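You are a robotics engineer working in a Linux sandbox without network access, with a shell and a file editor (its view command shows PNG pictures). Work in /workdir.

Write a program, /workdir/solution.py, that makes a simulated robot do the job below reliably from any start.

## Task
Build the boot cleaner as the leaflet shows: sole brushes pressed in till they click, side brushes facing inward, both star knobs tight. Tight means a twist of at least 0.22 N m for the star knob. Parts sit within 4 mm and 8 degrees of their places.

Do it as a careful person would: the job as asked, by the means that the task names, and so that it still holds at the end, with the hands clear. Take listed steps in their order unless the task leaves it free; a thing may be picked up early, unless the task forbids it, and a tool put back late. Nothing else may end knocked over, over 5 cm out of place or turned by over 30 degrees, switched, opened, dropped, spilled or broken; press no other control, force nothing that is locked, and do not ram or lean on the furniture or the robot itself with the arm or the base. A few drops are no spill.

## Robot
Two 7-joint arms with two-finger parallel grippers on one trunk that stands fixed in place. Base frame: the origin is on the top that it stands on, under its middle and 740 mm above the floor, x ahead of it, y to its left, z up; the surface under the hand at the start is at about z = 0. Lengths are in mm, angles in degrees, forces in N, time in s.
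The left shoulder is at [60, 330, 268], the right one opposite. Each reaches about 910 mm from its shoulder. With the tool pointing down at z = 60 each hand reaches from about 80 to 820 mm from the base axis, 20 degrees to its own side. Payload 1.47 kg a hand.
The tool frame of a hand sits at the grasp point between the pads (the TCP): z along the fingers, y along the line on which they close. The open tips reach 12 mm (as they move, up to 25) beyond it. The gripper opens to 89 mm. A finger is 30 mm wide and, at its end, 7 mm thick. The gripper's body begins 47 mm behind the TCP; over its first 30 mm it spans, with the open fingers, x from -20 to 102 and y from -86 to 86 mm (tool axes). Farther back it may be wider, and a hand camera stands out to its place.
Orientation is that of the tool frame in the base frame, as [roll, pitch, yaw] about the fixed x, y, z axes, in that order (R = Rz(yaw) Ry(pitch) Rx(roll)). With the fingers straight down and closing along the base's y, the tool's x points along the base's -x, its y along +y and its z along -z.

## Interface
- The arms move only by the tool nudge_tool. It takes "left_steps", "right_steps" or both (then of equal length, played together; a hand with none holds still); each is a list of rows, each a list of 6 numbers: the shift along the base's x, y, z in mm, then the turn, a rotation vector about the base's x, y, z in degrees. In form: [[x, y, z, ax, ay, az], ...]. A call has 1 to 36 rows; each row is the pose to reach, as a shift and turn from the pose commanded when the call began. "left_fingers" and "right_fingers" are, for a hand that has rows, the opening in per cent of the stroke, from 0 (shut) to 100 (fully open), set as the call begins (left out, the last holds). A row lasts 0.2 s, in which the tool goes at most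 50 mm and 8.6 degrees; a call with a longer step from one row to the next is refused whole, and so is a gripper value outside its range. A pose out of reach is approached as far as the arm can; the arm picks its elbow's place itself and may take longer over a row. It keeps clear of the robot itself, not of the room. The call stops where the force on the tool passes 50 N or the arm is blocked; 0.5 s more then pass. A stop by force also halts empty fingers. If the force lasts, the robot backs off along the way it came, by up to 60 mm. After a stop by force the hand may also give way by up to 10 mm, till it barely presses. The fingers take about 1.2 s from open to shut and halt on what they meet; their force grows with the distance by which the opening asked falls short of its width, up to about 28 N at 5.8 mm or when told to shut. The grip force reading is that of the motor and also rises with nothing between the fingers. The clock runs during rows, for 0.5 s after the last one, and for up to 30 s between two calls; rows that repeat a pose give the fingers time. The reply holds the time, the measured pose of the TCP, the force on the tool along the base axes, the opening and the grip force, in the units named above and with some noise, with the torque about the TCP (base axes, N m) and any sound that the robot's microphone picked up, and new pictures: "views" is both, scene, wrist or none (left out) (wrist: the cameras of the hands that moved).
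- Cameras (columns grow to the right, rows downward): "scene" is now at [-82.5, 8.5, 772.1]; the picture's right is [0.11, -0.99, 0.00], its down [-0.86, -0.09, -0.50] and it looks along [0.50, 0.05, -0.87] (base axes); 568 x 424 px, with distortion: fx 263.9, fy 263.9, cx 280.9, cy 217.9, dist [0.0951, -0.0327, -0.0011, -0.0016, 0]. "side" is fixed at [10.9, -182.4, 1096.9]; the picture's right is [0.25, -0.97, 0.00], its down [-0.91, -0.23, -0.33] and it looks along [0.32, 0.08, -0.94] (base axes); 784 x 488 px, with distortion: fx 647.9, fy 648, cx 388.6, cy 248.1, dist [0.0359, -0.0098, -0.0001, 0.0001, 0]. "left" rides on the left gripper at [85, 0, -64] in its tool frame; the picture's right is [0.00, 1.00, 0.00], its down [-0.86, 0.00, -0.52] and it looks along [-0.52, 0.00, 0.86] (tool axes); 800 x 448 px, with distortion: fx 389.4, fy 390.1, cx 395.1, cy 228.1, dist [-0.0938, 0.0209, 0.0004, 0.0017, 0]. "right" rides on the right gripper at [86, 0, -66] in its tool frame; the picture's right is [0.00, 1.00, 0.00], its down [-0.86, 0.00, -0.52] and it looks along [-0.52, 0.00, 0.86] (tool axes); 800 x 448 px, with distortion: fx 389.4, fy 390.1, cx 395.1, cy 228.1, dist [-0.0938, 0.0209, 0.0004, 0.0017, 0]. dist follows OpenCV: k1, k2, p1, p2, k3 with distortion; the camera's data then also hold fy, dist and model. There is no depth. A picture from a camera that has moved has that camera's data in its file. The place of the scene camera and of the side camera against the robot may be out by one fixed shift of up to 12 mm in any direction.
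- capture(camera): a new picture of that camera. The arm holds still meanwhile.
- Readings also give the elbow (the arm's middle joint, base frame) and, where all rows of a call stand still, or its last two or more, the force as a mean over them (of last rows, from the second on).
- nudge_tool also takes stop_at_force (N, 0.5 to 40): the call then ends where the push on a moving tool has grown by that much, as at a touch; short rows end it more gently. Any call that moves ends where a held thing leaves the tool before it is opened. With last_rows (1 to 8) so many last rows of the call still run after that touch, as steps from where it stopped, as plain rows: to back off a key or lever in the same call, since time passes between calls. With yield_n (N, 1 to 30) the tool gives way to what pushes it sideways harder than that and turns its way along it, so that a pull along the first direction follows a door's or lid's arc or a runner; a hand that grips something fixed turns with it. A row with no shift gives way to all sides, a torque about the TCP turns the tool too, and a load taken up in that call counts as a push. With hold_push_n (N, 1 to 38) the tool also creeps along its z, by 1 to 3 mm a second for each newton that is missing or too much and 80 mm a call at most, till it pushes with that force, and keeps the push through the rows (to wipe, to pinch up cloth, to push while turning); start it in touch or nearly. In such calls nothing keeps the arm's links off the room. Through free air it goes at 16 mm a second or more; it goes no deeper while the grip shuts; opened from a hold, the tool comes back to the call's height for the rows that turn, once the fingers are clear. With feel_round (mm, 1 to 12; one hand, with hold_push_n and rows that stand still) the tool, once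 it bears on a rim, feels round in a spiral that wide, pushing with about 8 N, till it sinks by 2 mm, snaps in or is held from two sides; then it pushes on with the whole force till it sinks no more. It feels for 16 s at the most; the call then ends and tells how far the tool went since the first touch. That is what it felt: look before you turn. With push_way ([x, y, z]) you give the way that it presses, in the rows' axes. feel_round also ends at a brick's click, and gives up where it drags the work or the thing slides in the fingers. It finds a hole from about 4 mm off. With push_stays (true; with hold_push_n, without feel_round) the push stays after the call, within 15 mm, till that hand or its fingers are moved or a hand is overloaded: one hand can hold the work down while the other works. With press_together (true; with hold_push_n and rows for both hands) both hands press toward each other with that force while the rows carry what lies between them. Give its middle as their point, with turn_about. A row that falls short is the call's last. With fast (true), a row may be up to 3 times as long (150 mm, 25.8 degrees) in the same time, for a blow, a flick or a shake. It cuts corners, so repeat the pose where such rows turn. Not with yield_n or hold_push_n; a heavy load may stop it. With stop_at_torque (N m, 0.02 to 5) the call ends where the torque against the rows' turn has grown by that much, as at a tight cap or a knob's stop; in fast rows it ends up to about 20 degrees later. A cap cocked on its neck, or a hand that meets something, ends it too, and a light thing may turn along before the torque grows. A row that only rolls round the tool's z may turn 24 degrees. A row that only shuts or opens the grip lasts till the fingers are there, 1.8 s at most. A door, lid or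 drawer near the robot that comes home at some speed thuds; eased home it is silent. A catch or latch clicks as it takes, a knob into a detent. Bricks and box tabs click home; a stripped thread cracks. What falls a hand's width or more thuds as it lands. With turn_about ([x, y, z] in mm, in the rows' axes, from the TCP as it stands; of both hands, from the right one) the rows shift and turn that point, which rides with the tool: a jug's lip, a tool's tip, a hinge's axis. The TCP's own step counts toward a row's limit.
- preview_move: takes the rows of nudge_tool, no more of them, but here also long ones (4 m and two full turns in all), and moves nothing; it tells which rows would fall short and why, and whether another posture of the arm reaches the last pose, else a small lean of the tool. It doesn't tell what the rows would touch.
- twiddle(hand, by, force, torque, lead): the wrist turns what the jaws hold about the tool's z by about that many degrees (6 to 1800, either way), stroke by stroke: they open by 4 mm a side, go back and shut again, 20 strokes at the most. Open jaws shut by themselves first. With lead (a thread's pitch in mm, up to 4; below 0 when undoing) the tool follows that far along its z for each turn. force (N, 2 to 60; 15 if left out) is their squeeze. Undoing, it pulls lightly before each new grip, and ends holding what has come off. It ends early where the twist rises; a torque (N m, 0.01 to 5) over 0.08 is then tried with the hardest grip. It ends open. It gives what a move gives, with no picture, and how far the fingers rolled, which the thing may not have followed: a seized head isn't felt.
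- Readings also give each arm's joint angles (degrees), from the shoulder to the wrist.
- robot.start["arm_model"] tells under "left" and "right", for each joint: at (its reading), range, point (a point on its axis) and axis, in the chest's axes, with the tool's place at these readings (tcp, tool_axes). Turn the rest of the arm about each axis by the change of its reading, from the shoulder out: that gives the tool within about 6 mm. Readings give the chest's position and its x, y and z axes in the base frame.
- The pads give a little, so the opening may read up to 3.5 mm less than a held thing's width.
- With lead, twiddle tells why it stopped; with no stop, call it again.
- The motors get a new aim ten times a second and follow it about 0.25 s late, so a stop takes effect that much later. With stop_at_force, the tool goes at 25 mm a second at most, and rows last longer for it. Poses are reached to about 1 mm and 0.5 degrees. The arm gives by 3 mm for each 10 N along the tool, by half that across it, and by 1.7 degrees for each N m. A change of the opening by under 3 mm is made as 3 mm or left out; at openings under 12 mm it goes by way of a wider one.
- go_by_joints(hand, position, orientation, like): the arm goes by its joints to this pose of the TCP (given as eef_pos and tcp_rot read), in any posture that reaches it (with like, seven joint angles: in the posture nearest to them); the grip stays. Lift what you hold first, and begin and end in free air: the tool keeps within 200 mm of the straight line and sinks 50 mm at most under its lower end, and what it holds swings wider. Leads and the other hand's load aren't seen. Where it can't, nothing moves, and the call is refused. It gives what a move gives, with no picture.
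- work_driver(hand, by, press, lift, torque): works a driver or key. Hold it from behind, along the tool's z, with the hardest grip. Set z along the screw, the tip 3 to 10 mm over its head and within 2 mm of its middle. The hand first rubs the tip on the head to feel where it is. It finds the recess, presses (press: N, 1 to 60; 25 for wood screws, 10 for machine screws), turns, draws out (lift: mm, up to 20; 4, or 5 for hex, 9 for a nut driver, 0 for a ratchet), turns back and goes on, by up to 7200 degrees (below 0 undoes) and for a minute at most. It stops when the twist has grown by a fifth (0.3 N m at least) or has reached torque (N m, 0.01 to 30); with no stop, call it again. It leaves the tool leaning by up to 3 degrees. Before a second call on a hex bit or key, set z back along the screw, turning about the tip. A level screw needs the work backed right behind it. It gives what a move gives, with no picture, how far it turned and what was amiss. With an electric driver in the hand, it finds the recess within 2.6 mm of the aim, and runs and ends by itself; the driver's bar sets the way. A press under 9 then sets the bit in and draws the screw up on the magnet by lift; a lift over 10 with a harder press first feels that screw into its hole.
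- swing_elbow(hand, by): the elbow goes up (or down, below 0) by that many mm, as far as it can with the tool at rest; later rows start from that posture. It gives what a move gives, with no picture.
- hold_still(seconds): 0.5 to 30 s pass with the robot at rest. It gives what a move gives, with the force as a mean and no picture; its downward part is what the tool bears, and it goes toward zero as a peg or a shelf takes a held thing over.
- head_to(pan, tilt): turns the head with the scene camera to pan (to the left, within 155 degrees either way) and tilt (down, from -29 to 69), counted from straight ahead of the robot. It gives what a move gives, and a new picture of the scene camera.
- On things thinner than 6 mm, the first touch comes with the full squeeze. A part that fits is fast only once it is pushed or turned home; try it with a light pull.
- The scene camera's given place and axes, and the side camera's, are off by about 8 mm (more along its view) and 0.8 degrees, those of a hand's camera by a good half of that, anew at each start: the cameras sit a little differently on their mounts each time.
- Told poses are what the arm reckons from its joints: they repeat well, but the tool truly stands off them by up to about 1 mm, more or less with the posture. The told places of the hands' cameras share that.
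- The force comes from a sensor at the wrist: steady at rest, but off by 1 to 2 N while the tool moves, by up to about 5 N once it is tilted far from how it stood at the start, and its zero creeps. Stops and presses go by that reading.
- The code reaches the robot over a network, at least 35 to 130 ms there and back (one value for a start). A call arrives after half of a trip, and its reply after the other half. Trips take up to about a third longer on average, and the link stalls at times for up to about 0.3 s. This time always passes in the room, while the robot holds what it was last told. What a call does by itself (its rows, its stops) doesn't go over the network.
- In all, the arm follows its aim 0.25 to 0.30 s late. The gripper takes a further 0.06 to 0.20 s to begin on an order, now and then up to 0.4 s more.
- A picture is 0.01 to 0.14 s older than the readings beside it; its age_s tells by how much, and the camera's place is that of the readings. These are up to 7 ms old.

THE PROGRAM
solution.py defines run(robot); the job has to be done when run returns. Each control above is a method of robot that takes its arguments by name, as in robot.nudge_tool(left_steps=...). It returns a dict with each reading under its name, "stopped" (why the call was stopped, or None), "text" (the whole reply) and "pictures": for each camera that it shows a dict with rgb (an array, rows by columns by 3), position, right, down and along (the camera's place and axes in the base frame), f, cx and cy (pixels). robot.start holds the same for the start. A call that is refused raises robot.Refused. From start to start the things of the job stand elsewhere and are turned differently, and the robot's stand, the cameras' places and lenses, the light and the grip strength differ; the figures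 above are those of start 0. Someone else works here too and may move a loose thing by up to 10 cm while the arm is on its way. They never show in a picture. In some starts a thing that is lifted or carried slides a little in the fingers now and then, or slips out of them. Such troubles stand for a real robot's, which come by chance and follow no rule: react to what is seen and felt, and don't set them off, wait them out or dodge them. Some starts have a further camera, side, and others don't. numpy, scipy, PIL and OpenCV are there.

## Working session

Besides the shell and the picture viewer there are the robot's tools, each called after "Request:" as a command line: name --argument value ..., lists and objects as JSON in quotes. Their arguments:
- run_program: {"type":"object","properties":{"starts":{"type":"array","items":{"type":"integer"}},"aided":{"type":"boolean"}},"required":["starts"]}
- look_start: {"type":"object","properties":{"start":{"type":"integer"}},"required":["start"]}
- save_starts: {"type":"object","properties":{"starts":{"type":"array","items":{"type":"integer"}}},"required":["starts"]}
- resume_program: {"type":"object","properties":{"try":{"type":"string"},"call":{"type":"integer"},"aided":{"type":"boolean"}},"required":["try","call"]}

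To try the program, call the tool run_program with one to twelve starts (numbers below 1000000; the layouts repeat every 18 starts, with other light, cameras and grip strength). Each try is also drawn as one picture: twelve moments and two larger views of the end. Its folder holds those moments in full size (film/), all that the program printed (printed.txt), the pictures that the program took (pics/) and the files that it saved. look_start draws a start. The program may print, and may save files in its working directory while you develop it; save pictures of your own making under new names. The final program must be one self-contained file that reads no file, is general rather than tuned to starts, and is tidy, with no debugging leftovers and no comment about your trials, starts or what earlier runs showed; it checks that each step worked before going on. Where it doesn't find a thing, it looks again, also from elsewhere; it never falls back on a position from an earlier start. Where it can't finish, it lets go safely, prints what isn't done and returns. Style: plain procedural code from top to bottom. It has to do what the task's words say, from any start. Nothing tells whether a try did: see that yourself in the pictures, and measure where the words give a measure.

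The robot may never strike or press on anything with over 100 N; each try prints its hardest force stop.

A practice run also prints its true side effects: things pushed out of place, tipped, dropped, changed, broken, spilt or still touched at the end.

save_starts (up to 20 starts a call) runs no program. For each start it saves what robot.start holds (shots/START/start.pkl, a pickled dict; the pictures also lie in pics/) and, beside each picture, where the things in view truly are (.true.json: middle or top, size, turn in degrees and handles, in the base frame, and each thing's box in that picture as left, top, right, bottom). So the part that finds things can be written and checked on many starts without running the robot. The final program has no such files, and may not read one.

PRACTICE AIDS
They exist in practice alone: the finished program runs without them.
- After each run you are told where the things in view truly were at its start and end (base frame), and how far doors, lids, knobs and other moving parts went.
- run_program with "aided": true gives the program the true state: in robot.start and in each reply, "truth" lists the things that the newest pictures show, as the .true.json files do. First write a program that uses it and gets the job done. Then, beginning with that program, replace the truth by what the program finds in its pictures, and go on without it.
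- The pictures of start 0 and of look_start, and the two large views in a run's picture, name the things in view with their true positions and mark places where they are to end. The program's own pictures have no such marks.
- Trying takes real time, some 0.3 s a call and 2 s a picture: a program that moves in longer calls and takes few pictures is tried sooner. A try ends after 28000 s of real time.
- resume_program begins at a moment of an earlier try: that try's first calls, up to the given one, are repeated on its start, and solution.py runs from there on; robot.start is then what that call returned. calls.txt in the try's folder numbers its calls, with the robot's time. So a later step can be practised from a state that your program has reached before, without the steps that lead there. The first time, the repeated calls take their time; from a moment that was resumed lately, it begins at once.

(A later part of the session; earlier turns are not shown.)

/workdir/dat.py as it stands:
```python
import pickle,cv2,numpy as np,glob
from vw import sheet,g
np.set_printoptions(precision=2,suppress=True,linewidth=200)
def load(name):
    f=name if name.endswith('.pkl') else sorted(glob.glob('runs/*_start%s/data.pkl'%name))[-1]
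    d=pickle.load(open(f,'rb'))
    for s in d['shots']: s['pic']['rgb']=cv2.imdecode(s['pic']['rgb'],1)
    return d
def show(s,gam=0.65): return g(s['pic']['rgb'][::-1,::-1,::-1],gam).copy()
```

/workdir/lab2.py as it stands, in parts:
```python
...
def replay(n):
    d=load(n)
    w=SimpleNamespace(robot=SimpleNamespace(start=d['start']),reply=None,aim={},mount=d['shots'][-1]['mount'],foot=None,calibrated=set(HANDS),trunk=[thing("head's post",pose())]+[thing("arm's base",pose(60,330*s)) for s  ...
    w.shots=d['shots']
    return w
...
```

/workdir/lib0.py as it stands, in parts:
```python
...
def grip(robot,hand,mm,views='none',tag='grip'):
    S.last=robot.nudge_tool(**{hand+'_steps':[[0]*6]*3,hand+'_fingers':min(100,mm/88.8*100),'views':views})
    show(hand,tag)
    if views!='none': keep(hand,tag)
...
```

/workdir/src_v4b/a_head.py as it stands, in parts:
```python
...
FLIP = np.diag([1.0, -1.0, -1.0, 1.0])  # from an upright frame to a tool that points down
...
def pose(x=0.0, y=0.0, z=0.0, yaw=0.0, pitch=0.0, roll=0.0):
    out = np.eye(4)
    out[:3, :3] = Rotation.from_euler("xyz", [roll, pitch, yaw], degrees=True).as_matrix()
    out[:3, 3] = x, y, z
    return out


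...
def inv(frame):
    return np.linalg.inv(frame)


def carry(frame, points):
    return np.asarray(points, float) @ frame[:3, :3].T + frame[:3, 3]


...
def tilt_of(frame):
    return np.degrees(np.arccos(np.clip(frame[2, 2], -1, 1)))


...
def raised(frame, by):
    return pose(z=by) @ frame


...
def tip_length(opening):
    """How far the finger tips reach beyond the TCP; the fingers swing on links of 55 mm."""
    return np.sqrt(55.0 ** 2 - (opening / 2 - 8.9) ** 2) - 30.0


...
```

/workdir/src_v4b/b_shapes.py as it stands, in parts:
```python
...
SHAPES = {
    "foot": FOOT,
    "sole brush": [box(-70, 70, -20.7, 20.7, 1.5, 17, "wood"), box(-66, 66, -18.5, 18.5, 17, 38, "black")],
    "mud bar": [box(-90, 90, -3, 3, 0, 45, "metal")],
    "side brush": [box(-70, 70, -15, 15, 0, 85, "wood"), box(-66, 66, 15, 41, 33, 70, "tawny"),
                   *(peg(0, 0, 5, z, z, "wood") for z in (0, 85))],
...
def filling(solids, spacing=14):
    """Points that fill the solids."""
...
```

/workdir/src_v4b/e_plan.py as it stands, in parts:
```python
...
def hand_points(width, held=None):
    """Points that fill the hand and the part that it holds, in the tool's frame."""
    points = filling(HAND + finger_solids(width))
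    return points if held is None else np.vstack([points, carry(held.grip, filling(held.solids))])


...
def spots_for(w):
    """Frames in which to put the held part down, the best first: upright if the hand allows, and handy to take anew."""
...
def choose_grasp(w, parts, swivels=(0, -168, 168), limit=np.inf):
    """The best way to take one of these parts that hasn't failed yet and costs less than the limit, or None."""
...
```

```bash
cd /workdir; cat dev_tail.py; echo ------; cat inj_tail.py; echo ------; cat dbg_tail.py; echo -----; cat lab2.py; echo -----; cat mkcases.py; echo -----; cat r3.py; echo ----; cat lg.sh lg2.sh; ls runs | tail -30
```

```text
# ======== development only
import pickle as _pk, time as _tm, traceback as _tb, inspect as _insp
_S = SimpleNamespace(w=None, log=open('log.txt', 'w'), shots=[], t0=_tm.time(), share=0, states=[])
def _log(*a):
    _S.log.write('%6.1f ' % (_S.w.reply['clock'] if _S.w else 0) + ' '.join(str(x) for x in a) + '\n'); _S.log.flush()
def _f(v, n=1): return '[' + ' '.join('%.*f' % (n, x) for x in np.ravel(v)) + ']'
def _d(a, b): return _f(difference(np.eye(4), inv(a) @ b), 1)
def _wrap(name, after=None, before=None):
    inner = globals()[name]
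    def outer(*a, **k):
        if a and isinstance(a[0], SimpleNamespace) and hasattr(a[0], 'robot'): _S.w = a[0]
        b = before(*a, **k) if before else None
        try: r = inner(*a, **k)
        except Exception as e:
            if not getattr(e, 'logged', 0): _log(name, 'RAISED', type(e).__name__, e.args[-1] if e.args else ''); e.logged = 1
            raise
        if after: after(r, b, *a, **k)
        return r
    globals()[name] = outer
def _state(w):
    return _pk.dumps({k: v for k, v in vars(w).items() if k not in ('robot', 'reply', 'trunk', 'colours')})
def _after_look(v, b, w):
    p = dict(v.picture); p['rgb'] = cv2.imencode('.png', p['rgb'])[1]
    tag = [f.name for f in _tb.extract_stack() if f.name not in ('outer', '_after_look', '<listcomp>')][-1]
    _S.shots.append(dict(hand=v.hand, tag=tag, pic=p, reply={k: x for k, x in w.reply.items() if k not in ('pictures', 'text')},
        mount=dict(w.mount), foot=w.foot and w.foot.frame, built=list(w.built), held=w.held and (w.held.kind, w.held.grip), loose=[(p.kind, p.frame) for p in w.loose], fixed={k: t.frame for k, t in w.fixed.items()}))
    note = ''
    if w.held and 'truth' in w.reply and w.held.grip is not None:
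        F = v.tool @ w.held.grip; top = max(s.high[2] for s in w.held.solids)
        c = carry(F, [0, 13 * (w.held.kind == 'side brush'), top / 2]); zs = carry(F, np.vstack([corners(s) for s in w.held.solids]))[:, 2]
        ts = [t for t in w.reply['truth'] if t['name'] == w.held.kind]
        if ts:
            t = min(ts, key=lambda t: np.linalg.norm(np.subtract(t['centre'], c)))
            note = 'TRUE-held ' + _f(F[:3, :3].T @ (t['centre'] - c)) + ' z ' + _f(np.subtract(t['foot_top_z'], [zs.min(), zs.max()]))
    if tag not in ('look_from', 'see_between', 'close_on') or w.built and tag == 'look_from': _log('  look', len(_S.shots) - 1, tag, note)
_wrap('look', _after_look)
def _before_reply(w, hand, reply, aim=None):
    heard = reply['text'][reply['text'].index('heard'):][:60].replace('\n', ' ') if 'heard' in reply['text'] else ''
    r, p, y = reply[hand + '_tcp_rot']; m = pose(*reply[hand + '_eef_pos'], y, p, r)
    e = difference(aim, m) if aim is not None else np.zeros(6)
    if reply['stopped'] or heard or aim is None or np.linalg.norm(e[:3]) > 2.5:
        st = (reply['stopped'] or ''); st = 'F' if 'force on the tool changed' in st else st[st.find(':') + 1:][:50]
        _log('    reply', hand[0], _f(m[:3, 3]), 'err', _f(e[:3], 0), 'F', _f(reply[hand + '_wrist_force'], 0), 'o', reply[hand + '_opening'], st, heard[:14], 'u %.1f' % (m @ w.held.grip)[2, 3] if w.held and hand == w.hand else '')
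_wrap('take_reply', before=_before_reply)
_wrap('take', before=lambda w, p: _log('PLAN', p.part.kind, _f(p.part.frame[:3, 3], 0), 'tilt %.0f' % tilt_of(p.part.frame), p.hand, p.swivel, 'w', p.width, 'side', p.grasp.side, 'direct' if p.direct else 'via', 'cramped' * bool(p.cramped)))
_wrap('put_down', before=lambda w: _log('PUT DOWN'), after=lambda r, b, w: _log(' put down at', _f(tool_pose(w, w.hand)[:3, 3], 0)))
_wrap('hand_over', lambda r, b, w: _log('HANDED', r))
_wrap('travel', lambda r, b, w, h, g, *a, **k: r or _log('  travel', r, h, _f(g[:3, 3], 0)))
_wrap('haul', lambda r, b, w, g: _log('  haul', r, _f(g[:3, 3], 0)))
_wrap('swing', lambda r, b, *a: r or _log('  swing refused'))
_wrap('in_reach', lambda r, b, w, h, *g: r or _log('  reach', r, h, _f(g[-1][:3, 3], 0), len(g)))
_wrap('close_on', lambda r, b, w, p, g, *a: _log(' close_on', r, _d(inv(g.tool), p.grip) if r else '', '%.2f' % _S.share))
_wrap('fit', lambda r, b, *a, **k: setattr(_S, 'share', r[1]))
_wrap('best_fit', lambda r, b, *a, **k: (setattr(_S, 'share', r[1]), setattr(_S, 'frame', r[0])))
_wrap('see_part', lambda r, b, w, p: _log('  see_part', r, _d(b, p.frame), '%.2f' % _S.share), lambda w, p: p.frame)
def _gh(r, b, v, marks):
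    o = find_edges(v.colour, marks.pixels, marks.normals, 6)[0]; a = abs(marks.normals[:, 1]) > 0.7; c = marks.clarity > 0.4
    _log('  grip_holds', r, *['%d:%.1f' % (len(g), np.median(abs(g)) if len(g) else 0) for g in (o[a & c], o[~a & c])])
_wrap('grip_holds', _gh)
_wrap('see_foot', lambda r, b, w, v: _log('  see_foot', r, _d(b, w.foot.frame), '%.2f' % _S.share), lambda w, v: w.foot.frame)
_wrap('see_seated', lambda r, b, w, p, pl: _log('  see_seated', r, _d(w.foot.frame @ pl, _S.frame), '%.2f' % _S.share))
_wrap('identify', lambda r, b, w, v, k, *a: _log('  identify', k, len(v), '%.2f' % r[0], r[1] and (_f([*r[1].frame[:3, 3], yaw_of(r[1].frame), tilt_of(r[1].frame)], 0), r[1].exact, r[1].place is not None)))
_wrap('draw_clear', lambda r, b, w, p: _log(' no drag possible'), lambda w, p: _log('DRAG', p.kind, _f(middle_of(p), 0)))
_wrap('feel_top', lambda r, b, *a: _log('  feel_top %.1f' % r))
_wrap('locate_foot', lambda r, b, w, v: _log('  locate_foot', _d(b, w.foot.frame), '%.2f' % _S.share), lambda w, v: w.foot.frame)
_wrap('takes_thread', lambda r, b, w: _log('  takes_thread', r))
_wrap('find_foot_again', lambda r, b, w: _log('  FOOT AGAIN', r, '%.2f' % _S.share))
_wrap('lower_into', lambda r, b, w, p: _log(' lower_into', r, '%.1f' % underside(w), _f(p[:2, 3], 0)))
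_wrap('press_home', lambda r, b, *a: _log(' press_home', r))
_wrap('tighten', lambda r, b, *a: _log(' tighten', r))
_wrap('calibrate', lambda r, b, w, h, v: _log('calib', h, _d(np.eye(4), w.mount[h]), _f([*w.foot.frame[:2, 3], yaw_of(w.foot.frame)]), '%.2f' % _S.share))
_wrap('list_parts', lambda r, b, w, v, l: _log('parts', r, *[p.kind[:4] + _f([*p.frame[:2, 3], yaw_of(p.frame)], 0) for p in w.loose]))
def _mark(w, *a): _S.states.append((w.reply['clock'], _state(w))); _log('state', len(_S.states) - 1)
_wrap('fetch', before=_mark); _wrap('search', before=_mark)
def _truth(r, b, w, v, k, *a):
    r = r[1]
    seen = {tuple(t['centre']): t for s in _S.shots[-len(v):] for t in s['reply'].get('truth', []) if t['name'] == k} if v else {}
    if r:
        P = np.vstack([corners(q) for q in r.solids]); m = carry(r.frame, (P.min(0) + P.max(0)) / 2)
        t = min(seen.values(), key=lambda t: np.linalg.norm(t['centre'][:2] - m[:2]), default=None)
        _log('    TRUTH mine', _f(m, 0), 'true', t and (t['centre'], t['yaw'], t['tilt']))
    else: _log('    TRUTH', [(t['centre'], t['tilt']) for t in seen.values()])
_wrap('identify', _truth)
_run = run
def run(robot):
    try: _run(robot)
    finally:
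        st = {k: v for k, v in robot.start.items() if k not in ('pictures', 'truth', 'text')}
        _pk.dump(dict(start=st, shots=_S.shots, truth=[], states=_S.states, colours=_S.w and _S.w.colours), open('data.pkl', 'wb'))
        print('pictures', len(_S.shots), 'real s', round(_tm.time() - _S.t0), 'cpu', round(_tm.process_time()))
------

# ======== development only: own drops, to exercise the recovery
_P = {'sole brush': 0.25, 'mud bar': 0.5, 'side brush': 0.4, 'rain cover': 0.4, 'star knob': 0.6}
_build_in = build_in
def build_in(w):
    if not hasattr(_S, 'rng'): _S.rng, _S.drops = np.random.default_rng(int(abs(w.foot.frame[:2, 3] @ [1000, 77]))), {}
    part = w.held
    if _S.drops.get(part.kind, 0) < 2 and _S.rng.random() < _P[part.kind]:
        for place in seats_for(w, w.hand, part, part.grip, w.swivel):
            goal = w.foot.frame @ at_height(place, max(PARTS[part.kind].entry, 45) + 18) @ inv(part.grip)
            for path in ways_to(w, goal)[:1]:
                if in_reach(w, w.hand, *path, goal):
                    _S.drops[part.kind] = _S.drops.get(part.kind, 0) + 1
                    n = int(len(path) * _S.rng.uniform(0.45, 1.0)) + 1
                    move(w, w.hand, *path[:n], step=36)
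                    tip = raised(w.aim[w.hand], 15) @ pose(pitch=_S.rng.uniform(-12, 12), roll=_S.rng.uniform(-15, 15))
                    move(w, w.hand, tip)
                    _log('INJECTED DROP', part.kind, _f(part.frame[:3, 3], 0))
                    w.held = None; move(w, w.hand, raised(tip, 5), width=part.width + 25); move(w, w.hand, raised(tip, 40))
                    w.held = part
                    raise Lost(part, 'was dropped on purpose')
    _build_in(w)
------

import pickle
def resume_world(robot,name,state):
    d=pickle.load(open('/workdir/runs/%s/data.pkl'%name,'rb'))
    robot.start.setdefault('arm_model',d['start']['arm_model'])
    w=new_world(robot); vars(w).update(pickle.loads(d['states'][state][1]))
    w.reply=robot.hold_still(seconds=0.5); w.aim={h:tool_pose(w,h) for h in HANDS}
    return w,d
def run(robot):
    w,d=resume_world(robot,'022_start33',2)
    w.hand='left'; w.swivel=168; T=w.aim['left']; print(joints(w,'left'),T[:3,3],yaw_of(T))
    part=[p for p in w.loose if p.kind=='sole brush'][0]; part.grip=inv(T)@part.frame; part.width=42; w.held=part
    def pv(name,*goals):
        rows=rows_of(T,poses_along(T,goals,30)); rows=rows[::-(len(rows)//36+1)][::-1]
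        t=robot.preview_move(left_steps=rows)['text']; print(name,len(rows),t[:500] if 'fall short' in t else 'ok')
    for place in seats_for(w,'left',part,part.grip,168):
        g=w.foot.frame@at_height(place,63)@inv(part.grip); P=ways_to(w,g)[0]
        print([ (*t[:3,3].round(),round(yaw_of(t))) for t in P[::4]])
        pv('seat',*P,g)
    U=raised(T,30)
    pv('up',U); pv('up100',raised(T,100)); pv('out',U,pose(100,60)@U); pv('fwd',U,pose(150,0)@U); pv('in',U,pose(150,-150)@U); pv('in2',U,pose(150,-300)@U)
-----
from lab import *
def replay(n):
    d=load(n)
    w=SimpleNamespace(robot=SimpleNamespace(start=d['start']),reply=None,aim={},mount=d['shots'][-1]['mount'],foot=None,calibrated=set(HANDS),trunk=[thing("head's post",pose())]+[thing("arm's base",pose(60,330*s)) for s in (-1,1)])
    w.shots=d['shots']
    return w
def shot(w,i):
    s=w.shots[i]; w.reply=s['reply']; w.hand=s['hand']
    w.foot=thing('foot',s['foot']) if s['foot'] is not None else None; w.built=s['built']; w.loose=[thing(k,f) for k,f in s['loose']]; w.fixed={k:thing(k,f) for k,f in s['fixed'].items()}
    w.held=None
    if s['held']:
        w.held=thing(s['held'][0],None); w.held.grip=s['held'][1]
    v=make_view(w,s['hand'],s['pic']); v.tag=s['tag']; v.truth=[(KIND[t['name']],true_frame(t)) for t in s['reply'].get('truth',[])]
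    return v
-----
from lab2 import *
import glob,re,pickle,sys
cases=[]
for p in sorted(glob.glob('runs/0*/log.txt')):
    run=p.split('/')[1]
    if run<'018': continue
    ids=[(float(m[1]),m[2],int(m[3])) for m in (re.match(r'\s*([\d.]+)\s+identify (\w+ \w+) (\d+)',l) for l in open(p)) if m]
    if not ids: continue
    try: d=pickle.load(open('runs/%s/data.pkl'%run,'rb'))
    except Exception as e: continue
    S=d['shots']
    if len(S)<21 or 'fixed' not in S[0]: continue
    seen=[]
    for t,kind,n in ids:
        idx=[i for i,s in enumerate(S) if s['reply']['clock']<=t+0.06][-n:]
        if not n or any(S[i]['tag']!='look_from' for i in idx): continue
        s=S[idx[-1]]
        known=[f[:3,3] for k,f in s['loose'] if k==kind]+[(s['foot']@pl)[:3,3] for k,pl in s['built'] if k==kind]
        tr={tuple(x['centre']):x for i in idx for x in S[i]['reply'].get('truth',[]) if x['name']==kind}
        tr=[x for x in tr.values() if not any(np.linalg.norm(k[:2]-x['centre'][:2])<17 and abs(k[2]-x['foot_top_z'][0])<8 for k in known)]
        key=(kind,n>6,tuple(tuple(x['centre']) for x in tr))
        if key in seen: continue
        seen.append(key)
        cases.append(dict(run=run,kind=kind,idx=idx,truth=tr))
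        print(len(cases)-1,run[:3]+run[9:],kind[:4],len(idx),[(*map(int,x['centre']),x['tilt']) for x in tr])
pickle.dump(cases,open('my/cases.pkl','wb'))
-----
from lab2 import *
import sys,time
cases=pickle.load(open('my/cases.pkl','rb'))
def prep(case, cache={}):
    run=case['run']
    if run not in cache:
        cache.clear()
        w=replay('runs/%s/data.pkl'%run)
        n=next(i for i,s in enumerate(w.shots) if s['tag']!='look_from')
        vs=[shot(w,i) for i in range(n)]; shot(w,n); w.held=None
        learn_colours(w,vs); cache[run]=w
    w=cache[run]
    return w,[shot(w,i) for i in case['idx']]
def describe(kind,f,tr):
    P=np.vstack([corners(q) for q in SHAPES[kind]]); m=carry(f,(P.min(0)+P.max(0))/2)
    T=min(tr,key=lambda x:np.linalg.norm(x['centre'][:2]-m[:2]),default=None)
    if not T: return 'at %s t%.0f'%(m.round(),tilt_of(f))
    dt=tilt_of(f)-T['tilt']
    if kind=='mud bar': dt=min(dt,180-tilt_of(f)-T['tilt'],key=abs)
    return '(%d %d %d t%d)'%(*(m-T['centre']).round(),round(dt))
def area_of(vs):
    if len(vs)>6: return TABLE
    return around(pose(*np.mean([carry(v.tool,[-60,0,200])[:2] for v in vs],axis=0)),170)
if __name__=='__main__':
    a=sys.argv[1:]
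    for c in (range(int(a[1]),min(int(a[2]),len(cases))) if a[0]=='r' else map(int,a)):
        C=cases[c]; kind=C['kind']; w,vs=prep(C); t=time.time()
        s,p=identify(w,vs,kind,area_of(vs)); t=time.time()-t
        print(c,kind[:4],'%.0fs %.2f'%(t,s),'S' if p.place is not None else 'E' if p.exact else '-',describe(kind,p.frame,C['truth']),flush=True)
----
#!/bin/sh
# lg.sh run from to
awk -v a=${2:-0} -v b=${3:-99999} '$1>=a && $1<=b' runs/$1/log.txt | grep -v " state \|  look \|see_foot True\|grip_holds True\|see_part True\|reach False" | uniq -f1 | cut -c1-${4:-135}
#!/bin/sh
./lg.sh $1 $2 $3 ${4:-150} | grep -v "heard: snap\|press_home True\|haul True\|locate_foot\|see_seated True\|lower_into True\|takes_thread True\|o 0.0  *$\|feel_top -\?0\.\| F  *$"
022_start36
022_start37
022_start38
023_start33
024_start33
024_start36
024_start38
024_start39
024_start40
024_start41
024_start42
024_start43
025_start44
025_start45
026_start50
026_start55
027_start58
027_start59
027_start60
027_start61
027_start62
027_start63
027_start64
028_start33
028_start36
028_start38
028_start40
028_start41
028_start42
028_start43
```

```bash
cd /workdir; ./lg2.sh 028_start40 0 9999 | tail -40; echo; ./lg2.sh 028_start41 0 99999 | tail -60 | head -40; tail -5 runs/028_start40/calls.txt
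```

```text
 222.1  close_on True [-0.8 0.0 -0.2 0.0 0.0 0.0] 0.75
 233.2     reply l [408.3 166.0 46.1] err [0 0 4] F [-0 1 0] o 42.2 F  u 13.8
 244.3 PLAN sole brush [208 392 0] tilt 0 left -168 w 66 side 0 direct 
 260.8  close_on True [-0.8 0.0 -0.6 0.0 0.0 0.0] 0.84
 269.2     reply l [342.6 53.2 58.2] err [-2 -1 1] F [-0 0 -2] o 42.2   u 25.3
 271.5     reply l [342.6 53.6 50.1] err [-2 -1 3] F [0 0 0] o 42.2 F  u 17.1
 274.5   grip_holds False 59:0.5 14:1.2
 274.5  lower_into False 22.4 [0 -56]
 274.5 PUT DOWN
 281.5     reply l [140.4 -69.0 32.3] err [0 -1 8] F [-0 -0 -1] o 42.2 F  u -0.3
 287.6 put_down RAISED Lost has been set down for a new look
 291.1   swing refused
 293.1   travel False left [210 -99 233]
 293.1   travel False left [173 -61 241]
 293.1   travel False left [224 -74 233]
 293.1   travel False left [224 -45 233]
 293.1   travel False left [135 -96 234]
 293.1   travel False left [172 -58 241]
 293.1   travel False left [209 -20 233]
 293.1   travel False left [158 -109 234]
 293.1   travel False left [171 -57 241]
 293.1   travel False left [184 -6 233]
 293.1   travel False left [184 -108 234]
 293.1   travel False left [169 -57 241]
 293.1   travel False left [155 -6 233]
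 293.1   travel False left [206 -95 234]
 293.1   travel False left [168 -58 241]
 293.1   travel False left [219 -72 234]
 293.1   travel False left [167 -59 241]
 293.1   travel False left [218 -46 234]
 293.1   travel False left [167 -61 241]
 293.1   travel False left [205 -24 234]
 293.1   travel False left [168 -62 241]
 293.1   travel False left [131 -100 233]
 293.1   travel False left [182 -11 234]
 293.1   travel False left [169 -63 241]
 293.1   travel False left [156 -114 233]
 293.1   travel False left [260 700 380]
 293.1 search RAISED Trouble the left hand can't get out of the way
 293.1   travel False left [260 700 380]

1597.3 PUT DOWN
1597.3     reply r [364.0 -232.9 28.6] err [2 -0 9] F [0 0 0] o 35.5 F  u 23.2
1599.6     reply r [338.6 -263.2 131.9] err [-2 -1 -0] F [0 0 -0] o 51.1   
1601.6 put_down RAISED Lost can't be brought to a free spot
1615.5   identify star knob 4 1.49 ('[366 -227 24 156 179]', False, False)
1615.5     TRUTH mine [366 -227 12] true None
1615.5 PLAN star knob [366 -227 24] tilt 179 right 0 w 59.5 side 0 via 
1636.8     reply r [364.2 -233.5 28.5] err [3 -2 3] F [1 -5 13] o 35.5   
1638.8  close_on True [1.1 -2.6 3.2 0.0 -0.0 0.0] 0.72
1638.8 PUT DOWN
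1638.8     reply r [364.5 -233.3 28.5] err [4 -1 8] F [-1 1 3] o 35.5 F  u 23.2
1643.5 put_down RAISED Lost can't be brought to a free spot
1657.1   identify star knob 4 1.54 ('[368 -228 24 156 180]', False, False)
1657.1     TRUTH mine [368 -228 12] true ([366.0, -229.0, 12.0], 156.0, 180)
1657.1 PLAN star knob [368 -228 24] tilt 180 right 0 w 59.5 side 0 via 
1677.1     reply r [366.2 -234.9 28.2] err [1 -0 3] F [-0 -1 8] o 35.5   
1679.1  close_on True [-0.1 -3.1 3.6 0.0 -0.0 -0.0] 0.65
1679.1 PUT DOWN
1679.1     reply r [365.3 -234.9 28.6] err [0 -0 9] F [0 -0 0] o 35.5 F  u 23.1
1683.4 put_down RAISED Lost can't be brought to a free spot
1697.8   identify star knob 4 1.47 ('[368 -228 24 -144 179]', False, False)
1697.8     TRUTH mine [367 -228 12] true ([365.0, -229.0, 12.0], 156.0, 180)
1697.8 PLAN star knob [368 -228 24] tilt 179 right 0 w 59.5 side 0 via 
1718.9     reply r [365.5 -235.0 28.3] err [3 -1 3] F [-3 -6 19] o 35.5   
1720.3  close_on True [2.7 -0.6 3.2 -0.0 0.0 -0.0] 0.67
1720.3 PUT DOWN
1720.3     reply r [365.2 -235.1 28.3] err [3 -1 8] F [-2 -1 4] o 35.5 F  u 23.1
1724.7 put_down RAISED Lost can't be brought to a free spot
1738.5   identify star knob 4 1.58 ('[368 -229 24 -145 179]', False, False)
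1738.5     TRUTH mine [368 -229 12] true None
1738.5 PLAN star knob [368 -229 24] tilt 179 right 0 w 59.5 side 0 via 
1758.6     reply r [367.2 -236.3 28.2] err [2 -0 3] F [1 -0 7] o 35.5   
1760.6  close_on True [2.7 -1.6 3.6 -0.0 -0.0 -0.0] 0.61
1760.6 PUT DOWN
1760.6     reply r [365.8 -236.3 28.5] err [0 -0 8] F [-1 -0 2] o 35.5 F  u 22.9
1764.9 put_down RAISED Lost can't be brought to a free spot
1779.2   identify star knob 4 1.49 ('[368 -230 24 -25 180]', False, False)
1779.2     TRUTH mine [368 -230 12] true None
1779.2 PLAN star knob [368 -230 24] tilt 180 right 0 w 59.5 side 0 via 
1803.2     reply r [361.2 -229.6 28.4] err [0 -0 3] F [-7 -2 20] o 35.5   
202 300.1 s preview_move
203 300.4 s preview_move
204 300.7 s preview_move
205 300.9 s preview_move
206 301.0 s preview_move
```

```bash
cd /workdir; cat lab.py; grep -n "Lost\|PUT\|PLAN\|identify\|TRUTH\|INJ" runs/028_start38/log.txt | tail -40 | cut -c1-150
```

```text
from dat import *
import types,glob
for f in sorted(glob.glob('src/*.py')): exec(compile(open(f).read(),f,'exec'))
KIND={'boot cleaner foot':'foot','side brush':'side brush','rain cover':'rain cover','mud bar':'mud bar','sole brush':'sole brush','star knob':'star knob','boot cleaner leaflet':'leaflet','slotted rest':'rest'}
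def true_frame(t):
    k=KIND[t['name']]; x,y,_=t['centre']; z=t['foot_top_z'][0]
    if k=='foot': return pose(x,y,0,t['yaw']+90)@pose(6.5)
    if k in('mud bar','rest','star knob'): return pose(x,y,z,t['yaw'])
    if k=='leaflet': return pose(x,y,0,t['yaw']+90)
    T=pose(x,y,z,t['yaw']-90)
    return T@pose(0,-13) if k=='side brush' else T
def world(d):
    w=SimpleNamespace(robot=SimpleNamespace(start=d['start']),reply=None,aim={},mount={h:np.eye(4) for h in HANDS},things=[],foot=None,calibrated=set(),trunk=[thing("head's post",pose())]+[thing("arm's base",pose(60,330*s)) for s in (-1,1)])
    w.truth=[(KIND[t['name']],true_frame(t)) for t in d['truth']]
    w.views=[]
    for s in d['shots']:
        w.reply=s['reply']; v=make_view(w,s['hand'],s['pic']); v.tag=s['tag']; w.views.append(v)
    return w
def vshow(v,gam=0.65): return g(v.picture['rgb'][:,:,::-1],gam).copy()
SETS=['16','20','21','22','25','26']

def overlay(w,v,frame,solids,zoom=2,others=(),crop=True,gam=0.6,im=None):
    eye=eye_of(w,v); le=carry(inv(frame),eye[:3,3]); P,_=edge_points(solids,le); P=P[~hidden(P,le,solids)]
    uv=project(v,eye,carry(frame,P))
    if im is None: im=cv2.resize(vshow(v,gam)*(0.6+0.4*v.free[...,None]),None,fx=zoom,fy=zoom,interpolation=cv2.INTER_CUBIC).clip(0,255).astype(np.uint8)
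    q=((uv+0.5)*zoom-0.5).round().astype(int)
    for a,b in q: cv2.circle(im,(int(a),int(b)),1,(255,0,255),-1)
    if crop:
        lo=np.clip(q.min(0)-25,0,None); hi=np.clip(q.max(0)+25,30,None); im=im[lo[1]:hi[1],lo[0]:hi[0]]
    return im[::-1,::-1].copy()
def err(T,F,sym=360):
    d=inv(T)@F; a=(yaw_of(d)+sym/2)%sym-sym/2
    return np.array([d[0,3],d[1,3],d[2,3],a])
FLAT=[20,20,0,0,0,10]
def calib(w):
    sv=[v for v in w.views if v.tag=='survey']
    s,F=find(w,sv,'foot')[0]
    out={}
    for h in HANDS:
        fv=[v for v in w.views if v.tag in('foot','survey') and v.hand==h]
        F,s1=fit(w,fv,F,[PLATE],FLAT,(30,15,8,5),name='green',calibrate=True)
        c=[fit(w,fv,G,FOOT,FLAT,(4,3)) for G in (F,F@pose(-13,yaw=180))]
        F=max(c,key=lambda c:c[1])[0]
        F,s2=fit(w,fv,F,FOOT,FLAT,(4,3,2,2),calibrate=True)
        w.calibrated.add(h)
        for v in w.views:
            if v.hand==h: blank_robot(w,v)
        out[h]=(F,s,s1,c[0][1],c[1][1],s2)
    return out
def ready(n):
    w=world(load(n)); M=pickle.load(open('my/mounts.pkl','rb')); w.mount=M[n][0]; w.calibrated=set(HANDS); w.feet=M[n][1]
    for v in w.views: blank_robot(w,v)
    return w
SYM={'side brush':360,'foot':360,'leaflet':360,'star knob':0.001}
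def judge(w,kind,found):
    out=[]
    for s,F in found:
        T=min((T for k,T in w.truth if k==kind),key=lambda T:np.linalg.norm(T[:2,3]-F[:2,3])); e=err(T,F,SYM.get(kind,180))
        out.append('%.2f(%.0f,%.0f,%.0f)'%(s,e[0],e[1],e[3]))
    return ' '.join(out)
5:  74.2 PLAN sole brush [139 -20 0] tilt 0 left 0 w 66 side 0 direct 
21: 137.4 PLAN sole brush [312 282 0] tilt 0 left 0 w 66 side 0 direct 
38: 173.6 PLAN sole brush [306 -462 0] tilt 0 right 0 w 66 side 0 direct 
45: 199.7 PUT DOWN
50: 212.3 PLAN sole brush [330 -382 0] tilt 0 right 0 w 66 side 0 direct 
54: 231.9 take_reply RAISED Lost slipped in the fingers
55: 232.7 PUT DOWN
60: 244.7 PLAN sole brush [330 -382 0] tilt 0 right 0 w 66 side 0 direct 
64: 251.0 PLAN sole brush [344 -374 0] tilt 0 right 0 w 66 side 0 direct 
84: 293.5 PLAN mud bar [553 5 6] tilt 0 right 0 w 30 side 0 direct 
96: 320.5 fetch RAISED Lost isn't fast in its seat
103: 333.5   identify mud bar 4 0.02 ('[194 220 121 152 66]', False, False)
104: 333.5     TRUTH mine [179 206 129] true ([292.0, -16.0, 35.0], -93.0, 0)
115: 373.9   identify mud bar 10 0.05 ('[126 458 58 78 84]', False, False)
116: 373.9     TRUTH mine [104 461 60] true ([292.0, -16.0, 35.0], -93.0, 0)
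119: 385.6   identify mud bar 2 0.20 ('[77 478 0 -66 0]', True, False)
120: 385.6     TRUTH mine [77 478 22] true ([292.0, -16.0, 35.0], -93.0, 0)
124: 401.5   identify mud bar 3 0.12 ('[54 423 85 -109 81]', False, False)
125: 401.5     TRUTH mine [76 425 89] true ([292.0, -16.0, 35.0], -93.0, 0)
136: 440.2   identify mud bar 10 0.04 ('[79 463 0 110 0]', True, False)
137: 440.2     TRUTH mine [79 463 22] true ([292.0, -16.0, 35.0], -93.0, 0)
140: 456.4   identify mud bar 2 0.16 ('[71 469 0 -65 0]', True, False)
141: 456.4     TRUTH mine [71 469 22] true ([292.0, -16.0, 35.0], -93.0, 0)
144: 465.1   identify mud bar 2 0.10 ('[56 461 4 116 53]', False, False)
145: 465.1     TRUTH mine [72 469 18] true ([292.0, -16.0, 35.0], -93.0, 0)
```

```bash
cd /workdir; grep -h "see_seated" runs/02[0-8]*/log.txt | awk '{print $3, $NF}' | sort -k2 -n | head -12; grep -h "see_seated" runs/02[0-8]*/log.txt | wc -l
cat > k1.py <<'E'
from lab2 import *
import sys
def state(run,n):
    d=pickle.load(open('runs/%s/data.pkl'%run,'rb'))
    w=replay('runs/%s/data.pkl'%run); vars(w).update(pickle.loads(d['states'][n][1])); w.reply=d['shots'][-1]['reply']
    return w,d
if __name__=='__main__':
  for lean in (170,180,160,150):
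   for depth in (3,):
    for sign in (1,-1):
      tool=pose(z=18)@FLIP@pose(pitch=sign*lean)@pose(z=depth-tip_length(35.5))
      for dz in (0,3):
        grasp=tool@pose(z=-dz); points=hand_points(35.5+16)
        across=grasp[:2,1]; square=pose(yaw=-np.degrees(np.arctan2(across[0],-across[1])))
        out=[]
        for pitch in (54,-54,90,-90,102,-102,110,-110):
            stance=pose(pitch=pitch)@square
            stance=raised(stance,-min(carry(stance,filling(SHAPES['star knob']))[:,2].min(),0))
            P=carry(stance@grasp,points); i=P[:,2].argmin()
            if P[i,2]>-25: out.append('%d:%.1f%s'%(pitch,P[i,2],points[i].round()))
        print(sign*lean,depth,dz,*out)
E
python3 k1.py
```

```text
100 see_seated
101 see_seated
104 see_seated
107 see_seated
109 see_seated
111 see_seated
112 see_seated
115 see_seated
115 see_seated
116 see_seated
118 see_seated
121 see_seated
196
170 3 0 90:-22.7[-57. -52. -78.] 102:1.3[-57. -52. -78.] 110:3.6[-15. -34.  22.]
170 3 3 90:-22.2[-57. -52. -78.] 102:2.5[-57. -52. -78.] 110:5.1[-15. -34.  22.]
-170 3 0 110:-21.8[-57. -52. -78.]
-170 3 3 110:-21.3[-57. -52. -78.]
180 3 0 102:-18.1[-57. -52. -78.] 110:-2.5[-57. -52. -78.]
180 3 3 102:-17.5[-57. -52. -78.] 110:-1.5[-57. -52. -78.]
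-180 3 0 102:-18.1[-57. -52. -78.] 110:-2.5[-57. -52. -78.]
-180 3 3 102:-17.5[-57. -52. -78.] 110:-1.5[-57. -52. -78.]
160 3 0 90:-3.4[-57. -52. -78.] 102:3.7[-15. -34.  22.] 110:4.9[-15. -34.  22.]
160 3 3 90:-2.4[-57. -52. -78.] 102:5.3[-15. -34.  22.] 110:6.9[-15. -34.  22.]
-160 3 0 -110:-17.7[112. -46. -58.]
-160 3 3 -110:-15.8[112. -46. -58.]
150 3 0 90:2.7[-15. -34.  22.] 102:5.1[-15. -34.  22.] 110:6.6[-15. -34.  22.]
150 3 3 90:4.2[-15. -34.  22.] 102:7.1[-15. -34.  22.] 110:8.9[-15. -34.  22.]
-150 3 0 -102:-13.2[112. -46. -58.] -110:5.8[112. -46. -58.]
-150 3 3 -102:-11.2[112. -46. -58.] -110:8.1[112. -46. -58.]
```

```bash
cd /workdir; grep -h "see_seated" runs/02[0-8]*/log.txt | grep "True\|False" | awk '{print $NF, $3}' | sort -n | head -12 | tr '\n' ';'; echo; for r in 41 42; do grep -n "knob" runs/028_start$r/log.txt | head -24 | cut -c1-120; grep -B1 "PLAN star" runs/028_start$r/log.txt | grep state | head -5; done
```

```text
0.43 True;0.49 False;0.67 True;0.71 True;0.78 True;0.84 True;0.85 True;0.85 True;0.87 True;0.88 True;0.88 True;0.88 True;
354:1111.8 PLAN star knob [168 -102 0] tilt 0 right 0 w 59.5 side 0 direct 
358:1128.0 INJECTED DROP star knob [286 -194 123]
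367:1143.7   identify star knob 4 1.30 ('[367 -231 24 -82 177]', False, False)
370:1143.7 PLAN star knob [327 369 0] tilt 0 left 0 w 59.5 side 0 direct 
374:1171.6 INJECTED DROP star knob [363 204 113]
383:1186.3   identify star knob 4 1.42 ('[350 218 18 -3 95]', False, False)
386:1186.3 PLAN star knob [350 218 18] tilt 95 left 0 w 59.5 side 0 via 
397:1238.4   identify star knob 4 2.27 ('[333 261 0 92 0]', True, False)
400:1238.4 PLAN star knob [333 261 0] tilt 0 left 0 w 59.5 side 0 direct 
419:1446.2 PLAN star knob [367 -231 24] tilt 177 right 0 w 59.5 side 0 via 
429:1490.0   identify star knob 4 1.48 ('[368 -229 24 -142 180]', False, False)
432:1490.0 PLAN star knob [368 -229 24] tilt 180 right 0 w 59.5 side 0 via 
443:1531.2   identify star knob 4 1.53 ('[367 -229 24 -24 179]', False, False)
446:1531.2 PLAN star knob [367 -229 24] tilt 179 right 0 w 59.5 side 0 via 
457:1573.4   identify star knob 4 1.53 ('[367 -227 24 37 180]', False, False)
460:1573.4 PLAN star knob [367 -227 24] tilt 180 right 0 w 59.5 side 0 via 
472:1615.5   identify star knob 4 1.49 ('[366 -227 24 156 179]', False, False)
475:1615.5 PLAN star knob [366 -227 24] tilt 179 right 0 w 59.5 side 0 via 
486:1657.1   identify star knob 4 1.54 ('[368 -228 24 156 180]', False, False)
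489:1657.1 PLAN star knob [368 -228 24] tilt 180 right 0 w 59.5 side 0 via 
500:1697.8   identify star knob 4 1.47 ('[368 -228 24 -144 179]', False, False)
503:1697.8 PLAN star knob [368 -228 24] tilt 179 right 0 w 59.5 side 0 via 
514:1738.5   identify star knob 4 1.58 ('[368 -229 24 -145 179]', False, False)
517:1738.5 PLAN star knob [368 -229 24] tilt 179 right 0 w 59.5 side 0 via 
1111.8 state 30
1143.7 state 32
1186.3 state 34
1238.4 state 36
1446.2 state 37
353: 919.8 PLAN star knob [267 -200 0] tilt 0 left 0 w 59.5 side 0 direct 
358: 944.1 PLAN star knob [265 -198 0] tilt 0 left 0 w 59.5 side 0 direct 
362: 948.2 PLAN star knob [206 -180 0] tilt 0 right -168 w 59.5 side 0 direct 
366: 976.1 INJECTED DROP star knob [389 -36 140]
375: 994.4   identify star knob 4 0.47 ('[395 -65 28 -23 139]', False, False)
382:1016.3   identify star knob 4 0.46 ('[397 -67 28 -7 151]', False, False)
385:1016.3 PLAN star knob [123 236 0] tilt 0 left 0 w 59.5 side 0 via 
394:1055.6 PLAN star knob [170 80 0] tilt 0 left 0 w 59.5 side 0 direct 
398:1072.7 INJECTED DROP star knob [234 247 50]
406:1092.7   identify star knob 4 1.56 ('[203 327 24 59 178]', False, False)
409:1092.7 PLAN star knob [203 327 24] tilt 178 left -168 w 59.5 side 0 via 
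416:1133.3   identify star knob 2 1.75 ('[203 327 24 -120 179]', False, False)
419:1133.3 PLAN star knob [203 327 24] tilt 179 left 0 w 59.5 side 0 via 
430:1186.9   identify star knob 4 0.73 ('[332 398 28 67 138]', False, False)
436:1207.3   identify star knob 4 1.43 ('[331 402 18 -30 95]', False, False)
439:1207.3 PLAN star knob [331 402 18] tilt 95 left 0 w 59.5 side 0 via 
450:1255.3   identify star knob 4 1.32 ('[330 382 6 -9 55]', False, False)
453:1255.3 PLAN star knob [330 382 6] tilt 55 left 0 w 59.5 side 0 via 
464:1302.7   identify star knob 4 2.28 ('[330 362 0 -152 0]', True, False)
467:1302.7 PLAN star knob [330 362 0] tilt 0 left 0 w 59.5 side 0 direct 
486:1510.5 DRAG star knob [403 -64 16]
496:1544.6   identify star knob 4 1.64 ('[394 -131 24 -124 180]', False, False)
499:1544.6 PLAN star knob [394 -131 24] tilt 180 right 0 w 59.5 side 0 via 
510:1588.9   identify star knob 4 1.59 ('[394 -132 24 -62 180]', False, False)
 919.8 state 16
 944.1 state 17
 948.2 state 18
1016.3 state 20
1055.6 state 21
```

```bash
cd /workdir; cat > k2.py <<'E'
from k1 import *
w,d=state('028_start41',37)
plan=choose_grasp(w,[p for p in w.loose if p.kind=='star knob'])
g=plan.grasp.tool; print(plan.hand,plan.swivel,tilt_of(plan.part.frame@g@FLIP), g.round(2))
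part=plan.part; w.hand=plan.hand; w.swivel=plan.swivel; w.held=part; part.width=35.5
for dz in (0,3):
    part.grip=inv(g)@pose(z=0); part.grip[2,3]+=dz; w.aim[w.hand]=part.frame@g
    grasp=inv(part.grip); points=hand_points(35.5+16)
    across=grasp[:2,1]; square=pose(yaw=-np.degrees(np.arctan2(across[0],-across[1])))
    for pitch in (90,-90,102,-102,110,-110):
        stance=pose(pitch=pitch)@square
        stance=raised(stance,-min(carry(stance,filling(SHAPES['star knob']))[:,2].min(),0))
        P=carry(stance@grasp,points); i=P[:,2].argmin()
        print('%d:%.1f%s'%(pitch,P[i,2],points[i].round()),end=' ')
    print(len(list(itertools.islice(spots_for(w),5))))
E
python3 k2.py; sed -n 419,428p runs/028_start41/log.txt | cut -c1-140
```

```text
right 0 17.684234609543964 [[-0.43 -0.89 -0.16  3.32]
 [ 0.84 -0.46  0.3  -6.48]
 [-0.34  0.    0.94 -2.  ]
 [ 0.    0.    0.    1.  ]]
90:-138.1[ -48.   -7. -300.] -90:-61.3[112. -46. -58.] 102:-74.6[ -48.   -7. -300.] -102:-35.3[112. -46. -58.] 110:-39.3[ -57.   52. -150.] -110:-17.1[112. -46. -58.] 0
90:-139.1[ -48.   -7. -300.] -90:-60.2[112. -46. -58.] 102:-75.0[ -48.   -7. -300.] -102:-33.7[112. -46. -58.] 110:-39.3[ -57.   52. -150.] -110:-15.2[112. -46. -58.] 0
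1446.2 PLAN star knob [367 -231 24] tilt 177 right 0 w 59.5 side 0 via 
1469.7  close_on True [-0.3 0.6 2.1 0.0 -0.0 -0.0] 0.66
1469.7 PUT DOWN
1469.7     reply r [374.2 -233.3 28.5] err [1 -0 8] F [0 0 0] o 35.5 F  u 24.1
1474.0 put_down RAISED Lost can't be brought to a free spot
1474.0 state 38
1482.0   look 156 look_from 
1484.9   look 157 look_from 
1487.3   look 158 look_from 
1490.0   look 159 look_from 
```

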